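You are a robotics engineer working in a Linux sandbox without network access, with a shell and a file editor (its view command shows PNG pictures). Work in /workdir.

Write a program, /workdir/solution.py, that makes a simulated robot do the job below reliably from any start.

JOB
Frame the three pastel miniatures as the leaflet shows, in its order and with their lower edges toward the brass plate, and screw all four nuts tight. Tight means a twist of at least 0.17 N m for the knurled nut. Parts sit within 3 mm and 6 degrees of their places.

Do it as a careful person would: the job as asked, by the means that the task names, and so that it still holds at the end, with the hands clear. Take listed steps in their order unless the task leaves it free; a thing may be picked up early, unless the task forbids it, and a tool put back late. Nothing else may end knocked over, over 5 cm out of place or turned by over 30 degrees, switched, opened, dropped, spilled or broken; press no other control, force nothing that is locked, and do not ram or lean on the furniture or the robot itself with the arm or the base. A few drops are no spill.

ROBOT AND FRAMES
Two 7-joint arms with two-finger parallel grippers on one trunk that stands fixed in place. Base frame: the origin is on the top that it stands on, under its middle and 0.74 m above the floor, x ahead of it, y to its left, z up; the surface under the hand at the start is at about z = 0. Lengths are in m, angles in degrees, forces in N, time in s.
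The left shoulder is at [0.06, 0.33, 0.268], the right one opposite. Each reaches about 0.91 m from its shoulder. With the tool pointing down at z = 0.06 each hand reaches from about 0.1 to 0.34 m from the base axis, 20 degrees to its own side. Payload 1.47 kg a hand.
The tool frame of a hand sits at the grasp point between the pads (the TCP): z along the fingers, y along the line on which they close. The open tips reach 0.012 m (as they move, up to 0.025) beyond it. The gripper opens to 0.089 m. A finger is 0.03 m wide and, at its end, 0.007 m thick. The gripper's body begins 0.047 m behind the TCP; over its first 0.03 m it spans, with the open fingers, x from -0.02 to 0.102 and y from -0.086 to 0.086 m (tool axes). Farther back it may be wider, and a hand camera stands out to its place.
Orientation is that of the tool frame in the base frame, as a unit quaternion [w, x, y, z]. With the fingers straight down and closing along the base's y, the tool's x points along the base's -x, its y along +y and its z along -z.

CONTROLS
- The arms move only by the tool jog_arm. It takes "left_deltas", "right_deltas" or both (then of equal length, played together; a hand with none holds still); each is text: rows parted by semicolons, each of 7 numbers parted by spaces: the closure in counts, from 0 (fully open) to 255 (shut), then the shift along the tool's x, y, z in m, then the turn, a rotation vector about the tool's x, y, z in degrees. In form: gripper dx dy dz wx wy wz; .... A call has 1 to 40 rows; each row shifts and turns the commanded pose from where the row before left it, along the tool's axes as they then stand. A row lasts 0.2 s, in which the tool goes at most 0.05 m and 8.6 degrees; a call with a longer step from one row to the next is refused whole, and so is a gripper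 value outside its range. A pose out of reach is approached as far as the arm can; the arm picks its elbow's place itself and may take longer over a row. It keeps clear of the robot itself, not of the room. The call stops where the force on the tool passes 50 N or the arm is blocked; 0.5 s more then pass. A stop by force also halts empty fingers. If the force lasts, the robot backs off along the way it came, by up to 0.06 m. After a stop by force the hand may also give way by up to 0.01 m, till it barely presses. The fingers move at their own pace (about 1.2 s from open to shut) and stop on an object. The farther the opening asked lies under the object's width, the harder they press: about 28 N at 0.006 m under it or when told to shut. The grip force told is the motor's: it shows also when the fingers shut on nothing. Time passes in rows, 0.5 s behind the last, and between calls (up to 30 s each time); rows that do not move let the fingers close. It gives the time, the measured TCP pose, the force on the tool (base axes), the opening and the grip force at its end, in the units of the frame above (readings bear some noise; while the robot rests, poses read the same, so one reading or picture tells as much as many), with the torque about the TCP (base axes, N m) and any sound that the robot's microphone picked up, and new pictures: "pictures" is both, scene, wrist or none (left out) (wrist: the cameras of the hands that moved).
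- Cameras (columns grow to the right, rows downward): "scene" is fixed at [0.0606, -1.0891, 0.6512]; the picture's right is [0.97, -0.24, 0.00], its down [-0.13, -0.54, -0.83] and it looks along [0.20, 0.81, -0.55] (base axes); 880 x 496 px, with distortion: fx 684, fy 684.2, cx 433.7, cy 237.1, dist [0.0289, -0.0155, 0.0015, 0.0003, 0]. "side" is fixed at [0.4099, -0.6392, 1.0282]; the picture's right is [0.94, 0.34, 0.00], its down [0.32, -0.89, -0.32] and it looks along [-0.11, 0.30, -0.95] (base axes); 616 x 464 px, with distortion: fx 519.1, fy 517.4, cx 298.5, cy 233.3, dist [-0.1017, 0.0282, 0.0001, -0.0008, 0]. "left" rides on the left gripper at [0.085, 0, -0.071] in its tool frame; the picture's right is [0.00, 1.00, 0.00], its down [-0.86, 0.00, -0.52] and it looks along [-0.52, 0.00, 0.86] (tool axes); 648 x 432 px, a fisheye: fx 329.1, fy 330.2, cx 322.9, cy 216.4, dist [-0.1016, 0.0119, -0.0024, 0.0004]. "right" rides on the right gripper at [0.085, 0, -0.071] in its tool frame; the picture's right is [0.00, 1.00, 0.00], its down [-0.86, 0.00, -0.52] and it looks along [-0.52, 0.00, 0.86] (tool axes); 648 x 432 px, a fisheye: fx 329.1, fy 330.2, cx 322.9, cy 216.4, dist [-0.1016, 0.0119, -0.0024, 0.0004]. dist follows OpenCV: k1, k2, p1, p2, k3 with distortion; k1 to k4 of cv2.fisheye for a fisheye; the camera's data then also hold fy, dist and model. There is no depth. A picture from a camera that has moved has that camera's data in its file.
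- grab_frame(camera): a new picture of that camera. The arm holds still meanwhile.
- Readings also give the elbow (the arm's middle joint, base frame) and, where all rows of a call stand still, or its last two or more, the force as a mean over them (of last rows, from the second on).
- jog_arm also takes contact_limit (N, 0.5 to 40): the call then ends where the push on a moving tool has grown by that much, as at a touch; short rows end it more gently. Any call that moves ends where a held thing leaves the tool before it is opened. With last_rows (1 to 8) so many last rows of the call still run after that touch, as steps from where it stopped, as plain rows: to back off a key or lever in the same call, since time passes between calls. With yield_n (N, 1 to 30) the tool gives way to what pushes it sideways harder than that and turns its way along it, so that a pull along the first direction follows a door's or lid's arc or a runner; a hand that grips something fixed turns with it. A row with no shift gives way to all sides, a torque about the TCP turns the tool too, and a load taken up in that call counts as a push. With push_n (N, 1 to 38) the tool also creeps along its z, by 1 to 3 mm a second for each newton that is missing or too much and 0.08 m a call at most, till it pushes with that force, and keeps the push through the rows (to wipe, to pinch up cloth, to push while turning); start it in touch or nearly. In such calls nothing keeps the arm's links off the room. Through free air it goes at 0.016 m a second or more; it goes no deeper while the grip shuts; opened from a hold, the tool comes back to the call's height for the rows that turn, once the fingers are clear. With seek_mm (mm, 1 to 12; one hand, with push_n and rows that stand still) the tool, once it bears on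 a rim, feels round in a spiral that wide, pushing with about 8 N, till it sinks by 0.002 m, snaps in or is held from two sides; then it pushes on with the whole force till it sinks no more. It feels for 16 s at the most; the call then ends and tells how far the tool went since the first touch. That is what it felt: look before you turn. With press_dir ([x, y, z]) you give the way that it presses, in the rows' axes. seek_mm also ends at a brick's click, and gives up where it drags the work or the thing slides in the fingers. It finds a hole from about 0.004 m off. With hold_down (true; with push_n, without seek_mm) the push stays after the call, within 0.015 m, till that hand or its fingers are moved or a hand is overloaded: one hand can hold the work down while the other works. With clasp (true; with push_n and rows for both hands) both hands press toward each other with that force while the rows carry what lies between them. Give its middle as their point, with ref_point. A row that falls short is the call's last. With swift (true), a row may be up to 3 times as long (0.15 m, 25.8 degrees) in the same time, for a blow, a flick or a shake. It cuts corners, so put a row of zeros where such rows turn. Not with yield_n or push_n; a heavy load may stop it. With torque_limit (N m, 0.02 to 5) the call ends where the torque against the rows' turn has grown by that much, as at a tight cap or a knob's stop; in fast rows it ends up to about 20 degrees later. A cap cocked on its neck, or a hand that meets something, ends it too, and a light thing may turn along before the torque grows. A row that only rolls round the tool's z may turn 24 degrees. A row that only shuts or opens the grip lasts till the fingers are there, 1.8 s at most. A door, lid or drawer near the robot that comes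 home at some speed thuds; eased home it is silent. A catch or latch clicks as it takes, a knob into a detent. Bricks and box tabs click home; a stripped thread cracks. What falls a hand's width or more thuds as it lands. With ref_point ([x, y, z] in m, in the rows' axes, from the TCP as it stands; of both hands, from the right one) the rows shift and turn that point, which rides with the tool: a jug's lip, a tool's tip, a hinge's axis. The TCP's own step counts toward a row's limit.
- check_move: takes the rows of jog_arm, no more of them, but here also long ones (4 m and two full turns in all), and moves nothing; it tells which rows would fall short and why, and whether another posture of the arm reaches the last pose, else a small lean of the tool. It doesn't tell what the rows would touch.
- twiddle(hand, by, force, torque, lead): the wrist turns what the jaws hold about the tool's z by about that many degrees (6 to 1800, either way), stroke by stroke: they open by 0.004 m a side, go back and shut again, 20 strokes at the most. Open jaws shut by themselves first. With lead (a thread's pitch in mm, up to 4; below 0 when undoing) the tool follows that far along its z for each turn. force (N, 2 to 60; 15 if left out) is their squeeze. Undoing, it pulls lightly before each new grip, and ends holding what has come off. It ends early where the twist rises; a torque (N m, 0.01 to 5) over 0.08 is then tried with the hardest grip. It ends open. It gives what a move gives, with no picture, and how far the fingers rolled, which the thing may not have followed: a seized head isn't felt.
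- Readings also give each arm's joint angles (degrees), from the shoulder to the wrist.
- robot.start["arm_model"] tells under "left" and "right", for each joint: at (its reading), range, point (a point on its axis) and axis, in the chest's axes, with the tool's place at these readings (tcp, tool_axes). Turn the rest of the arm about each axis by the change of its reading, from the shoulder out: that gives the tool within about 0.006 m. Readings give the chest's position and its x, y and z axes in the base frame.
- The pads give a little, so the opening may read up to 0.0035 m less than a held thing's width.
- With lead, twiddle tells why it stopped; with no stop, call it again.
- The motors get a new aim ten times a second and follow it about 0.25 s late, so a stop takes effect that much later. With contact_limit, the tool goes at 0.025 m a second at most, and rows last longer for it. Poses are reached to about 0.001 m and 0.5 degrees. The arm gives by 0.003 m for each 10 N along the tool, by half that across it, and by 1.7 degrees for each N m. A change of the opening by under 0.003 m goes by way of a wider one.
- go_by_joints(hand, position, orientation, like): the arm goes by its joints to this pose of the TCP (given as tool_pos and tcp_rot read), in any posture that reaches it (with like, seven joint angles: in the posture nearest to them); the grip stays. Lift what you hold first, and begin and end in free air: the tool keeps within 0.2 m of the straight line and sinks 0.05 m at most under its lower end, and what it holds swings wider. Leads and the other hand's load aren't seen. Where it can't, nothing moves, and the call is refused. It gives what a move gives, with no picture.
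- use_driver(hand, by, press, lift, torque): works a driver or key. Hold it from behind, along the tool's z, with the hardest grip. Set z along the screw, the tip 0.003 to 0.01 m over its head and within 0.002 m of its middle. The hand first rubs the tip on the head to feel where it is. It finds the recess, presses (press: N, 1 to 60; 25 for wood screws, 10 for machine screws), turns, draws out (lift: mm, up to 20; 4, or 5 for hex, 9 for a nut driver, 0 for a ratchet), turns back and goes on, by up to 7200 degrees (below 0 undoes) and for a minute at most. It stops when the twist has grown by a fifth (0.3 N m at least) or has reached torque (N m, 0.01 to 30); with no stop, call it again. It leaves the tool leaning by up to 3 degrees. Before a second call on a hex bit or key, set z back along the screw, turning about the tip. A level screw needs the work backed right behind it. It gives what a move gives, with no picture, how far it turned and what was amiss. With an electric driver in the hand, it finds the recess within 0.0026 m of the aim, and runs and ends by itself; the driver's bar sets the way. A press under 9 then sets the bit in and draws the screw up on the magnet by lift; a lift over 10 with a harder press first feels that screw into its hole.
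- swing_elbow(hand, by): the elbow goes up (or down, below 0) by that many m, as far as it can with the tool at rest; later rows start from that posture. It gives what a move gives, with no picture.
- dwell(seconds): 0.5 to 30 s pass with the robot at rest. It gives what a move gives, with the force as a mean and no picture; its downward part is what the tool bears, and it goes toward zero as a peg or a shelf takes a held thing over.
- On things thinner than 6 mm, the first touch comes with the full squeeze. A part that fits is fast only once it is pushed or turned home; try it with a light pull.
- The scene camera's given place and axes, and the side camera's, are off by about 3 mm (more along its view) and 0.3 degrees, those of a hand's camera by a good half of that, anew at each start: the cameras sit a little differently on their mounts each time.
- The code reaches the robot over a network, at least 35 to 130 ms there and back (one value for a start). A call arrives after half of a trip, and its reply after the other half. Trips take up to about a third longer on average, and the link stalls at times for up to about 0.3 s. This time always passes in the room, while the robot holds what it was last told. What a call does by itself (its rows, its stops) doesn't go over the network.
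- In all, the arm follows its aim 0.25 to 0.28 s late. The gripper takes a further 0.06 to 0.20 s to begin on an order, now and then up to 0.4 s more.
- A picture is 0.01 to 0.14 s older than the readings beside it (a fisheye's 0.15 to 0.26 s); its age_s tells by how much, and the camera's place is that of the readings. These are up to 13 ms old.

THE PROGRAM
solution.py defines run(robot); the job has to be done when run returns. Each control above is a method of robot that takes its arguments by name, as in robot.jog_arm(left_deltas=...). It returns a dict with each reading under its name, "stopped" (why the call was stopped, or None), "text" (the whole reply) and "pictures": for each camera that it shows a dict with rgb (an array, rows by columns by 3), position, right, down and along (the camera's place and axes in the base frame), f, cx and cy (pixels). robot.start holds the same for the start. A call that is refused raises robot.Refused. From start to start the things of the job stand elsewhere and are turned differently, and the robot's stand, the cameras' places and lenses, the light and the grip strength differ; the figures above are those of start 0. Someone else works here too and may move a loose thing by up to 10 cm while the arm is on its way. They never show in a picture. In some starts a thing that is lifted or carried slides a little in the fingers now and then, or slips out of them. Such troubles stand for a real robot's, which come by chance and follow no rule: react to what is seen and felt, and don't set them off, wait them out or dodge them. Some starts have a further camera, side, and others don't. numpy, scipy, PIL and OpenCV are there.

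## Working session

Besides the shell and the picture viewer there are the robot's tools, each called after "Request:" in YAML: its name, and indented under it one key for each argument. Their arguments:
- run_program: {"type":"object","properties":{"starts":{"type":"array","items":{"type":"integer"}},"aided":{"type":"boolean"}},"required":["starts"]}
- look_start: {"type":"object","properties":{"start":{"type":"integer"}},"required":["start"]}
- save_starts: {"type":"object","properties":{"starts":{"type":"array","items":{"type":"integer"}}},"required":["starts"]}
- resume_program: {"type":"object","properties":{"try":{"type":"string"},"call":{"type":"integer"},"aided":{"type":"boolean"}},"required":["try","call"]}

Start 0 reads:
time: 0.0
left_tool_pos: [0.4543, -0.0886, 0.2664]
left_tcp_rot: [0.0, 0.0, 1.0, 0.0]
left_ft_force: [-0.3, 0.1, 0.6]
left_wrist_torque: [0.0, 0.0, -0.02]
left_opening: 0.0888
left_gripper_force: 0.0
left_joint angles: [48.8, 19.7, -2.6, 85.2, 0.9, 75.1, -133.9]
left_elbow: [0.1632, 0.2204, 0.5241]
right_tool_pos: [0.0685, -0.7305, 0.3249]
right_tcp_rot: [0.0, 0.0, 1.0, 0.0]
right_ft_force: [0.2, -0.6, -0.2]
right_wrist_torque: [0.01, 0.01, 0.03]
right_opening: 0.0889
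right_gripper_force: 0.0
right_joint angles: [-87.5, -15.3, -1.1, 116.9, -0.3, 78.4, 91.5]
right_elbow: [0.0594, -0.3014, 0.5629]
chest position: [0.0, -0.0, 0.2681]
chest axes: [[1.0, 0.0, 0.0], [0.0, 1.0, 0.0], [0.0, 0.0, 1.0]]
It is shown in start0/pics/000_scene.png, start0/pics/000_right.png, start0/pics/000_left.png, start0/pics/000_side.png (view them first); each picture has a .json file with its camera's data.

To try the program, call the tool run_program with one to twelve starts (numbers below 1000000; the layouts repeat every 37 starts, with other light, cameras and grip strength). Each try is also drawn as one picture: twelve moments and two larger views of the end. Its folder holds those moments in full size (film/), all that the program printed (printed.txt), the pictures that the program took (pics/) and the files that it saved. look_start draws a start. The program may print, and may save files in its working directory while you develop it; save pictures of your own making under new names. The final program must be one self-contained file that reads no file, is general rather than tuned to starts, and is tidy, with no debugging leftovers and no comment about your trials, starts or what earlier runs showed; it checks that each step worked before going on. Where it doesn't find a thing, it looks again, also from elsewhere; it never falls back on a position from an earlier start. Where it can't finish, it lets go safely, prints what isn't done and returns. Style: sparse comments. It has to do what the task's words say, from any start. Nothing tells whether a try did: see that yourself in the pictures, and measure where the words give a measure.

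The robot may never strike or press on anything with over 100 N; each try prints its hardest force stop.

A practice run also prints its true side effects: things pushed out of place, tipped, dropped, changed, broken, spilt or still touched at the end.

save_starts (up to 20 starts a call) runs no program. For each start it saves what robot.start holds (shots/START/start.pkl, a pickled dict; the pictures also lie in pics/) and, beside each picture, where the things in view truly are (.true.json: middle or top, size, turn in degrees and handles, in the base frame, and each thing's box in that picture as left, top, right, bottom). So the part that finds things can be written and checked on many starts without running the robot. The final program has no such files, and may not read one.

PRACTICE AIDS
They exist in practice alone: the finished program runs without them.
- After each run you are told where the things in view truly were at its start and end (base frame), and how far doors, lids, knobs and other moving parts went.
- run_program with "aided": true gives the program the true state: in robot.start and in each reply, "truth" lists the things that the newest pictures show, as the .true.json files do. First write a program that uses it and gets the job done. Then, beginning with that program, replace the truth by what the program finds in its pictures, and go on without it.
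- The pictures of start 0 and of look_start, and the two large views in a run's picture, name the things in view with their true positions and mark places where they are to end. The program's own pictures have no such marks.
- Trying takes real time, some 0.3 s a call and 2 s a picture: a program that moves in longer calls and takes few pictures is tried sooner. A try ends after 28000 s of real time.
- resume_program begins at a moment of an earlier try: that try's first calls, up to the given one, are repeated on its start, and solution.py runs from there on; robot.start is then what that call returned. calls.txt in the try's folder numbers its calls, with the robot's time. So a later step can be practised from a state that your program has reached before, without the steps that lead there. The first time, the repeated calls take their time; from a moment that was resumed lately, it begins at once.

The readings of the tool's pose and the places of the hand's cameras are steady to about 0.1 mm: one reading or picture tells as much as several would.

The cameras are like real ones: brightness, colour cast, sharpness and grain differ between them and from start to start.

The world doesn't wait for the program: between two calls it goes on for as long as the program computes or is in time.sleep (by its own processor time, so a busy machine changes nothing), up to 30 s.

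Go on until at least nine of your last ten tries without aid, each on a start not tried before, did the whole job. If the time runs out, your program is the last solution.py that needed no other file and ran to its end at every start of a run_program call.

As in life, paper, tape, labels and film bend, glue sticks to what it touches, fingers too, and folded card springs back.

```bash
cd /workdir; ls -laR . | head -50; cat start0/pics/*.json; nproc; free -g; python3 -c "import cv2, numpy, scipy; print(cv2.__version__, numpy.__version__, scipy.__version__)"
```

```text
.:
total 16
drwxr-xr-x  4 agent agent 4096 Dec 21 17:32 .
drwxr-xr-x 22 root  root  4096 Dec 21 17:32 ..
drwxr-xr-x  2 agent agent 4096 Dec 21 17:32 pics
drwxr-xr-x  3 agent agent 4096 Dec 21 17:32 start0

./pics:
total 8
drwxr-xr-x 2 agent agent 4096 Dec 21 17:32 .
drwxr-xr-x 4 agent agent 4096 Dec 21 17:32 ..

./start0:
total 12
drwxr-xr-x 3 agent agent 4096 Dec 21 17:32 .
drwxr-xr-x 4 agent agent 4096 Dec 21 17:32 ..
drwxr-xr-x 2 agent agent 4096 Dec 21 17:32 pics

./start0/pics:
total 1604
drwxr-xr-x 2 agent agent   4096 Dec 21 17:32 .
drwxr-xr-x 3 agent agent   4096 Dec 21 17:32 ..
-rw-r--r-- 1 agent agent    274 Jan  1  1970 000_left.json
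-rw-r--r-- 1 agent agent 337962 Jan  1  1970 000_left.png
-rw-r--r-- 1 agent agent    270 Jan  1  1970 000_right.json
-rw-r--r-- 1 agent agent 340528 Jan  1  1970 000_right.png
-rw-r--r-- 1 agent agent    277 Jan  1  1970 000_scene.json
-rw-r--r-- 1 agent agent 556166 Jan  1  1970 000_scene.png
-rw-r--r-- 1 agent agent    277 Jan  1  1970 000_side.json
-rw-r--r-- 1 agent agent 375271 Jan  1  1970 000_side.png
{"position": [0.3702, -0.0877, 0.337], "right": [0.0004, 1.0, -0.0003], "down": [0.8564, -0.0002, 0.5164], "along": [0.5164, -0.0004, -0.8564], "f": 329.1, "cx": 322.9, "cy": 216.4, "fy": 330.2, "dist": [-0.1016, 0.0119, -0.0024, 0.0004], "model": "fisheye", "age_s": 0.224}{"position": [-0.0181, -0.7301, 0.3936], "right": [0.0006, 1.0, 0.0004], "down": [0.8564, -0.0007, 0.5163], "along": [0.5163, 0.0, -0.8564], "f": 329.1, "cx": 322.9, "cy": 216.4, "fy": 330.2, "dist": [-0.1016, 0.0119, -0.0024, 0.0004], "model": "fisheye", "age_s": 0.23}{"position": [0.0606, -1.0891, 0.6512], "right": [0.9715, -0.2372, 0.0], "down": [-0.1315, -0.5385, -0.8323], "along": [0.1974, 0.8085, -0.5544], "f": 684.0, "cx": 433.7, "cy": 237.1, "fy": 684.2, "dist": [0.0289, -0.0155, 0.0015, 0.0003, 0], "model": "radial", "age_s": 0.117}{"position": [0.4099, -0.6392, 1.0282], "right": [0.9396, 0.3422, 0.0], "down": [0.3239, -0.8896, -0.3221], "along": [-0.1102, 0.3026, -0.9467], "f": 519.1, "cx": 298.5, "cy": 233.3, "fy": 517.4, "dist": [-0.1017, 0.0282, 0.0001, -0.0008, 0], "model": "radial", "age_s": 0.127}2
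               total        used        free      shared  buff/cache   available
Mem:               3           0           3           0           0           3
Swap:              0           0           0
4.12.0 2.3.5 1.16.1
```

View /workdir/start0/pics/000_scene.png

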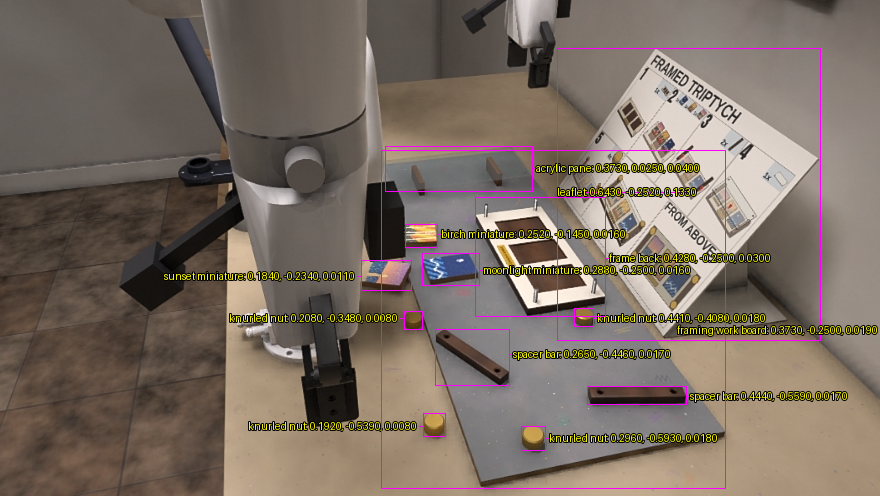

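View /workdir/start0/pics/000_left.png

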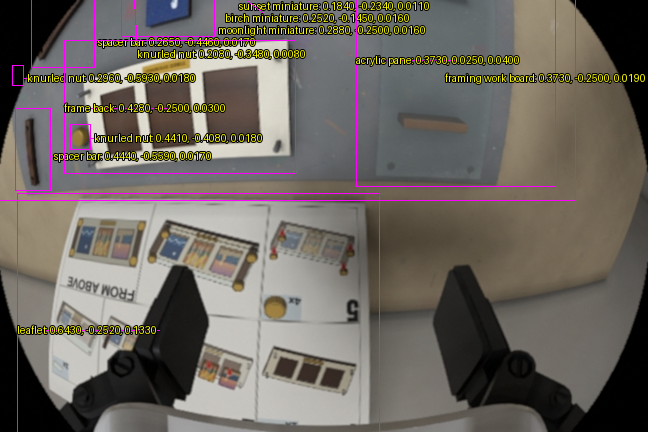

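View /workdir/start0/pics/000_right.png

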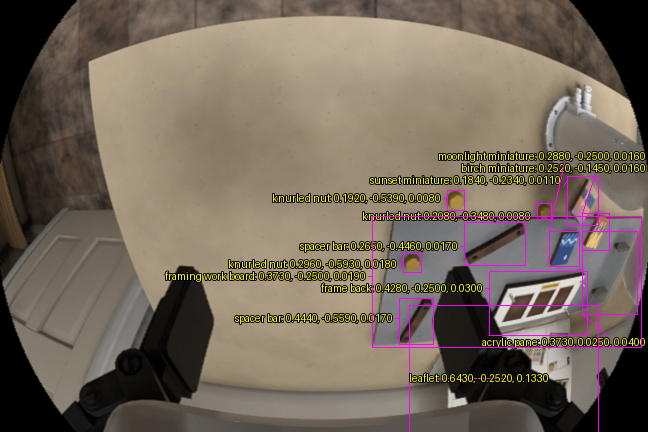

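View /workdir/start0/pics/000_side.png

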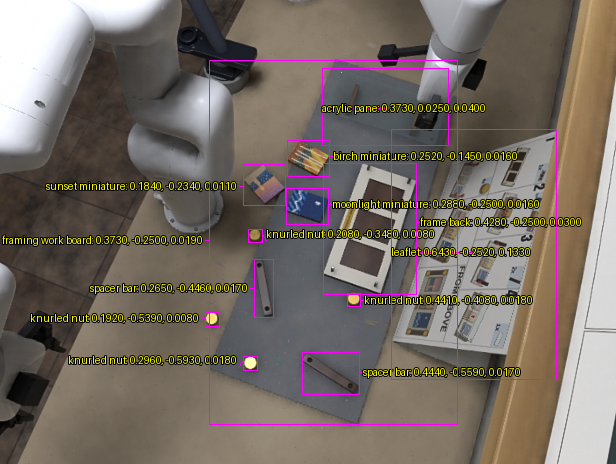

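Request:
save_starts:
  starts: [0,1,2,3,4,5,6,7,8,9,10,11,12,13,14,15,16,17,18,19]

```text
shots/0: start.pkl, pics/000_scene.true.json, pics/000_right.true.json, pics/000_left.true.json, pics/000_side.true.json
shots/1: start.pkl, pics/000_scene.true.json, pics/000_right.true.json, pics/000_left.true.json, pics/000_side.true.json
shots/2: start.pkl, pics/000_scene.true.json, pics/000_right.true.json, pics/000_left.true.json, pics/000_side.true.json
shots/3: start.pkl, pics/000_scene.true.json, pics/000_right.true.json, pics/000_left.true.json, pics/000_side.true.json
shots/4: start.pkl, pics/000_scene.true.json, pics/000_right.true.json, pics/000_left.true.json, pics/000_side.true.json
shots/5: start.pkl, pics/000_scene.true.json, pics/000_right.true.json, pics/000_left.true.json, pics/000_side.true.json
shots/6: start.pkl, pics/000_scene.true.json, pics/000_right.true.json, pics/000_left.true.json, pics/000_side.true.json
shots/7: start.pkl, pics/000_scene.true.json, pics/000_right.true.json, pics/000_left.true.json, pics/000_side.true.json
shots/8: start.pkl, pics/000_scene.true.json, pics/000_right.true.json, pics/000_left.true.json, pics/000_side.true.json
shots/9: start.pkl, pics/000_scene.true.json, pics/000_right.true.json, pics/000_left.true.json, pics/000_side.true.json
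shots/10: start.pkl, pics/000_scene.true.json, pics/000_right.true.json, pics/000_left.true.json, pics/000_side.true.json
shots/11: start.pkl, pics/000_scene.true.json, pics/000_right.true.json, pics/000_left.true.json, pics/000_side.true.json
shots/12: start.pkl, pics/000_scene.true.json, pics/000_right.true.json, pics/000_left.true.json, pics/000_side.true.json
shots/13: start.pkl, pics/000_scene.true.json, pics/000_right.true.json, pics/000_left.true.json, pics/000_side.true.json
shots/14: start.pkl, pics/000_scene.true.json, pics/000_right.true.json, pics/000_left.true.json, pics/000_side.true.json
shots/15: start.pkl, pics/000_scene.true.json, pics/000_right.true.json, pics/000_left.true.json, pics/000_side.true.json
shots/16: start.pkl, pics/000_scene.true.json, pics/000_right.true.json, pics/000_left.true.json, pics/000_side.true.json
shots/17: start.pkl, pics/000_scene.true.json, pics/000_right.true.json, pics/000_left.true.json, pics/000_side.true.json
shots/18: start.pkl, pics/000_scene.true.json, pics/000_right.true.json, pics/000_left.true.json, pics/000_side.true.json
shots/19: start.pkl, pics/000_scene.true.json, pics/000_right.true.json, pics/000_left.true.json, pics/000_side.true.json
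```

```bash
cd /workdir; ls shots/0 shots/0/pics shots/1/pics; cat shots/0/pics/000_scene.true.json; echo; python3 -c "
import pickle
d=pickle.load(open('shots/0/start.pkl','rb'))
for k,v in d.items():
    if k=='pictures':
        for c,p in v.items(): print(c,{a:(b if a!='rgb' else b.shape) for a,b in p.items()})
    else: print(k,repr(v))
"
```

```text
shots/0:
pics
start.pkl

shots/0/pics:
000_left.json
000_left.png
000_left.true.json
000_right.json
000_right.png
000_right.true.json
000_scene.json
000_scene.png
000_scene.true.json
000_side.json
000_side.png
000_side.true.json

shots/1/pics:
000_left.json
000_left.png
000_left.true.json
000_right.json
000_right.png
000_right.true.json
000_scene.json
000_scene.png
000_scene.true.json
000_side.json
000_side.png
000_side.true.json
{"time_s": 0.0, "things": [{"name": "sunset miniature", "centre": [0.184, -0.234, 0.011], "size": [0.054, 0.076, 0.011], "yaw": -121.0, "tilt": 7, "foot_top_z": [0.0, 0.022], "box": [361, 260, 411, 290]}, {"name": "birch miniature", "centre": [0.252, -0.145, 0.016], "size": [0.054, 0.076, 0.011], "yaw": -100.0, "tilt": 0, "foot_top_z": [0.01, 0.021], "box": [405, 224, 437, 247]}, {"name": "moonlight miniature", "centre": [0.288, -0.25, 0.016], "size": [0.054, 0.076, 0.011], "yaw": -90.0, "tilt": 0, "foot_top_z": [0.01, 0.021], "box": [422, 253, 479, 285]}, {"name": "spacer bar", "centre": [0.444, -0.559, 0.017], "size": [0.018, 0.116, 0.013], "yaw": -103.0, "tilt": 0, "foot_top_z": [0.01, 0.023], "box": [587, 386, 686, 404]}, {"name": "spacer bar", "centre": [0.265, -0.446, 0.017], "size": [0.018, 0.116, 0.013], "yaw": 31.0, "tilt": 0, "foot_top_z": [0.01, 0.023], "box": [435, 329, 509, 385]}, {"name": "acrylic pane", "centre": [0.373, 0.025, 0.04], "size": [0.26, 0.12, 0.004], "yaw": 0.0, "tilt":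 0, "foot_top_z": [0.038, 0.042], "box": [385, 146, 532, 191]}, {"name": "knurled nut", "centre": [0.441, -0.408, 0.018], "size": [0.025, 0.025, 0.016], "yaw": -7.0, "tilt": 0, "foot_top_z": [0.01, 0.026], "box": [574, 308, 593, 326]}, {"name": "knurled nut", "centre": [0.208, -0.348, 0.008], "size": [0.025, 0.025, 0.016], "yaw": 40.0, "tilt": 0, "foot_top_z": [0.0, 0.016], "box": [404, 311, 422, 329]}, {"name": "knurled nut", "centre": [0.192, -0.539, 0.008], "size": [0.025, 0.025, 0.016], "yaw": -121.0, "tilt": 0, "foot_top_z": [0.0, 0.016], "box": [423, 413, 445, 436]}, {"name": "knurled nut", "centre": [0.296, -0.593, 0.018], "size": [0.025, 0.025, 0.016], "yaw": -168.0, "tilt": 0, "foot_top_z": [0.01, 0.026], "box": [521, 426, 545, 450]}, {"name": "frame back", "centre": [0.428, -0.25, 0.03], "size": [0.26, 0.12, 0.04], "yaw": -90.0, "tilt": 0, "foot_top_z": [0.01, 0.05], "box": [475, 197, 605, 316]}, {"name": "leaflet", "centre": [0.643, -0.252, 0.133], "size": [0.42, 0.193, 0.265], "yaw": -92.0, "tilt": 0, "foot_top_z": [0.0, 0.265], "box": [557, 48, 820, 340]}, {"name": "framing work board", "centre": [0.373, -0.25, 0.019], "size": [0.76, 0.3, 0.038], "yaw": -90.0, "tilt": 0, "foot_top_z": [0.0, 0.038], "box": [381, 150, 725, 488]}]}
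stopped None
text 'time: 0.0\nleft_tool_pos: [0.4543, -0.0886, 0.2664]\nleft_tcp_rot: [0.0, 0.0, 1.0, 0.0]\nleft_ft_force: [-0.3, 0.1, 0.6]\nleft_wrist_torque: [0.0, 0.0, -0.02]\nleft_opening: 0.0888\nleft_gripper_force: 0.0\nleft_joint angles: [48.8, 19.7, -2.6, 85.2, 0.9, 75.1, -133.9]\nleft_elbow: [0.1632, 0.2204, 0.5241]\nright_tool_pos: [0.0685, -0.7305, 0.3249]\nright_tcp_rot: [0.0, 0.0, 1.0, 0.0]\nright_ft_force: [0.2, -0.6, -0.2]\nright_wrist_torque: [0.01, 0.01, 0.03]\nright_opening: 0.0889\nright_gripper_force: 0.0\nright_joint angles: [-87.5, -15.3, -1.1, 116.9, -0.3, 78.4, 91.5]\nright_elbow: [0.0594, -0.3014, 0.5629]\nchest position: [0.0, -0.0, 0.2681]\nchest axes: [[1.0, 0.0, 0.0], [0.0, 1.0, 0.0], [0.0, 0.0, 1.0]]'
time 0.0
left_tool_pos [0.4543, -0.0886, 0.2664]
left_tcp_rot [0.0, 0.0, 1.0, 0.0]
left_ft_force [-0.3, 0.1, 0.6]
left_wrist_torque [0.0, 0.0, -0.02]
left_opening 0.0888
left_gripper_force 0.0
left_joint angles [48.8, 19.7, -2.6, 85.2, 0.9, 75.1, -133.9]
left_elbow [0.1632, 0.2204, 0.5241]
right_tool_pos [0.0685, -0.7305, 0.3249]
right_tcp_rot [0.0, 0.0, 1.0, 0.0]
right_ft_force [0.2, -0.6, -0.2]
right_wrist_torque [0.01, 0.01, 0.03]
right_opening 0.0889
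right_gripper_force 0.0
right_joint angles [-87.5, -15.3, -1.1, 116.9, -0.3, 78.4, 91.5]
right_elbow [0.0594, -0.3014, 0.5629]
chest position [0.0, -0.0, 0.2681]
chest axes [[1.0, 0.0, 0.0], [0.0, 1.0, 0.0], [0.0, 0.0, 1.0]]
scene {'position': array([ 0.0606, -1.0891,  0.6512]), 'right': array([ 0.9715, -0.2372,  0.    ]), 'down': array([-0.1315, -0.5385, -0.8323]), 'along': array([ 0.1974,  0.8085, -0.5544]), 'f': 684.0, 'cx': 433.7, 'cy': 237.1, 'fy': 684.2, 'dist': array([ 0.0289, -0.0155,  0.0015,  0.0003,  0.    ]), 'model': 'radial', 'age_s': 0.117, 'rgb': (496, 880, 3)}
right {'position': array([-0.0181, -0.7301,  0.3936]), 'right': array([6.e-04, 1.e+00, 4.e-04]), 'down': array([ 8.564e-01, -7.000e-04,  5.163e-01]), 'along': array([ 0.5163,  0.    , -0.8564]), 'f': 329.1, 'cx': 322.9, 'cy': 216.4, 'fy': 330.2, 'dist': array([-0.1016,  0.0119, -0.0024,  0.0004]), 'model': 'fisheye', 'age_s': 0.23, 'rgb': (432, 648, 3)}
left {'position': array([ 0.3702, -0.0877,  0.337 ]), 'right': array([ 4.e-04,  1.e+00, -3.e-04]), 'down': array([ 8.564e-01, -2.000e-04,  5.164e-01]), 'along': array([ 5.164e-01, -4.000e-04, -8.564e-01]), 'f': 329.1, 'cx': 322.9, 'cy': 216.4, 'fy': 330.2, 'dist': array([-0.1016,  0.0119, -0.0024,  0.0004]), 'model': 'fisheye', 'age_s': 0.224, 'rgb': (432, 648, 3)}
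side {'position': array([ 0.4099, -0.6392,  1.0282]), 'right': array([0.9396, 0.3422, 0.    ]), 'down': array([ 0.3239, -0.8896, -0.3221]), 'along': array([-0.1102,  0.3026, -0.9467]), 'f': 519.1, 'cx': 298.5, 'cy': 233.3, 'fy': 517.4, 'dist': array([-1.017e-01,  2.820e-02,  1.000e-04, -8.000e-04,  0.000e+00]), 'model': 'radial', 'age_s': 0.127, 'rgb': (464, 616, 3)}
arm_model {'left': {'at': [48.8, 19.67, -2.59, 85.24, 0.9, 75.11, -133.87], 'range': [[-175.0, 175.0], [-116.0, 118.0], [-175.0, 175.0], [-3.0, 181.0], [-175.0, 175.0], [-95.0, 178.0], [-175.0, 175.0]], 'point': [[0.06, 0.33, 0.0], [0.06, 0.33, 0.0], [0.125, 0.2558, 0.2759], [0.1593, 0.2202, 0.2583], [0.4016, -0.0336, 0.2452], [0.4016, -0.0336, 0.2452], [0.4543, -0.0884, 0.1482]], 'axis': [[0.0, 0.0, -1.0], [0.7524, 0.6587, 0.0], [-0.2217, 0.2532, -0.9417], [0.7237, 0.69, 0.0152], [-0.6697, 0.6968, 0.2568], [0.7209, 0.693, 0.0], [-0.0001, 0.0002, 1.0]], 'slides': [False, False, False, False, False, False, False], 'tcp': [0.4543, -0.0885, -0.0016], 'tool_axes': [[-1.0, 0.0, -0.0001], [0.0, 1.0, -0.0002], [0.0001, -0.0002, -1.0]]}, 'right': {'at': [-87.51, -15.29, -1.13, 116.86, -0.3, 78.42, 91.46], 'range': [[-175.0, 175.0], [-116.0, 118.0], [-175.0, 175.0], [-3.0, 181.0], [-175.0, 175.0], [-95.0, 178.0], [-175.0, 175.0]], 'point': [[0.06, -0.33, 0.0], [0.06, -0.33, 0.0], [0.0566, -0.2528, 0.2827], [0.0578, -0.3035, 0.2965], [0.0664, -0.6544, 0.3037], [0.0664, -0.6544, 0.3037], [0.0683, -0.7304, 0.2067]], 'axis': [[0.0, 0.0, 1.0], [0.9991, 0.0434, 0.0], [-0.0115, 0.2634, 0.9646], [0.9997, 0.0245, 0.0052], [0.025, -0.9793, -0.2007], [0.9997, 0.0255, 0.0], [0.0, 0.0, -1.0]], 'slides': [False, False, False, False, False, False, False], 'tcp': [0.0683, -0.7304, 0.0569], 'tool_axes': [[-1.0, 0.0, 0.0], [0.0, 1.0,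 0.0], [0.0, 0.0, -1.0]]}}
```

Request:
save_starts:
  starts: [20,21,22,23,24,25,26,27,28,29,30,31,32,33,34,35,36,37,38,39]

```text
shots/20: start.pkl, pics/000_scene.true.json, pics/000_right.true.json, pics/000_left.true.json, pics/000_side.true.json
shots/21: start.pkl, pics/000_scene.true.json, pics/000_right.true.json, pics/000_left.true.json, pics/000_side.true.json
shots/22: start.pkl, pics/000_scene.true.json, pics/000_right.true.json, pics/000_left.true.json, pics/000_side.true.json
shots/23: start.pkl, pics/000_scene.true.json, pics/000_right.true.json, pics/000_left.true.json, pics/000_side.true.json
shots/24: start.pkl, pics/000_scene.true.json, pics/000_right.true.json, pics/000_left.true.json, pics/000_side.true.json
shots/25: start.pkl, pics/000_scene.true.json, pics/000_right.true.json, pics/000_left.true.json, pics/000_side.true.json
shots/26: start.pkl, pics/000_scene.true.json, pics/000_right.true.json, pics/000_left.true.json, pics/000_side.true.json
shots/27: start.pkl, pics/000_scene.true.json, pics/000_right.true.json, pics/000_left.true.json, pics/000_side.true.json
shots/28: start.pkl, pics/000_scene.true.json, pics/000_right.true.json, pics/000_left.true.json, pics/000_side.true.json
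shots/29: start.pkl, pics/000_scene.true.json, pics/000_right.true.json, pics/000_left.true.json, pics/000_side.true.json
shots/30: start.pkl, pics/000_scene.true.json, pics/000_right.true.json, pics/000_left.true.json, pics/000_side.true.json
shots/31: start.pkl, pics/000_scene.true.json, pics/000_right.true.json, pics/000_left.true.json, pics/000_side.true.json
shots/32: start.pkl, pics/000_scene.true.json, pics/000_right.true.json, pics/000_left.true.json, pics/000_side.true.json
shots/33: start.pkl, pics/000_scene.true.json, pics/000_right.true.json, pics/000_left.true.json, pics/000_side.true.json
shots/34: start.pkl, pics/000_scene.true.json, pics/000_right.true.json, pics/000_left.true.json, pics/000_side.true.json
shots/35: start.pkl, pics/000_scene.true.json, pics/000_right.true.json, pics/000_left.true.json, pics/000_side.true.json
shots/36: start.pkl, pics/000_scene.true.json, pics/000_right.true.json, pics/000_left.true.json, pics/000_side.true.json
shots/37: start.pkl, pics/000_scene.true.json, pics/000_right.true.json, pics/000_left.true.json, pics/000_side.true.json
shots/38: start.pkl, pics/000_scene.true.json, pics/000_right.true.json, pics/000_left.true.json, pics/000_side.true.json
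shots/39: start.pkl, pics/000_scene.true.json, pics/000_right.true.json, pics/000_left.true.json, pics/000_side.true.json
```

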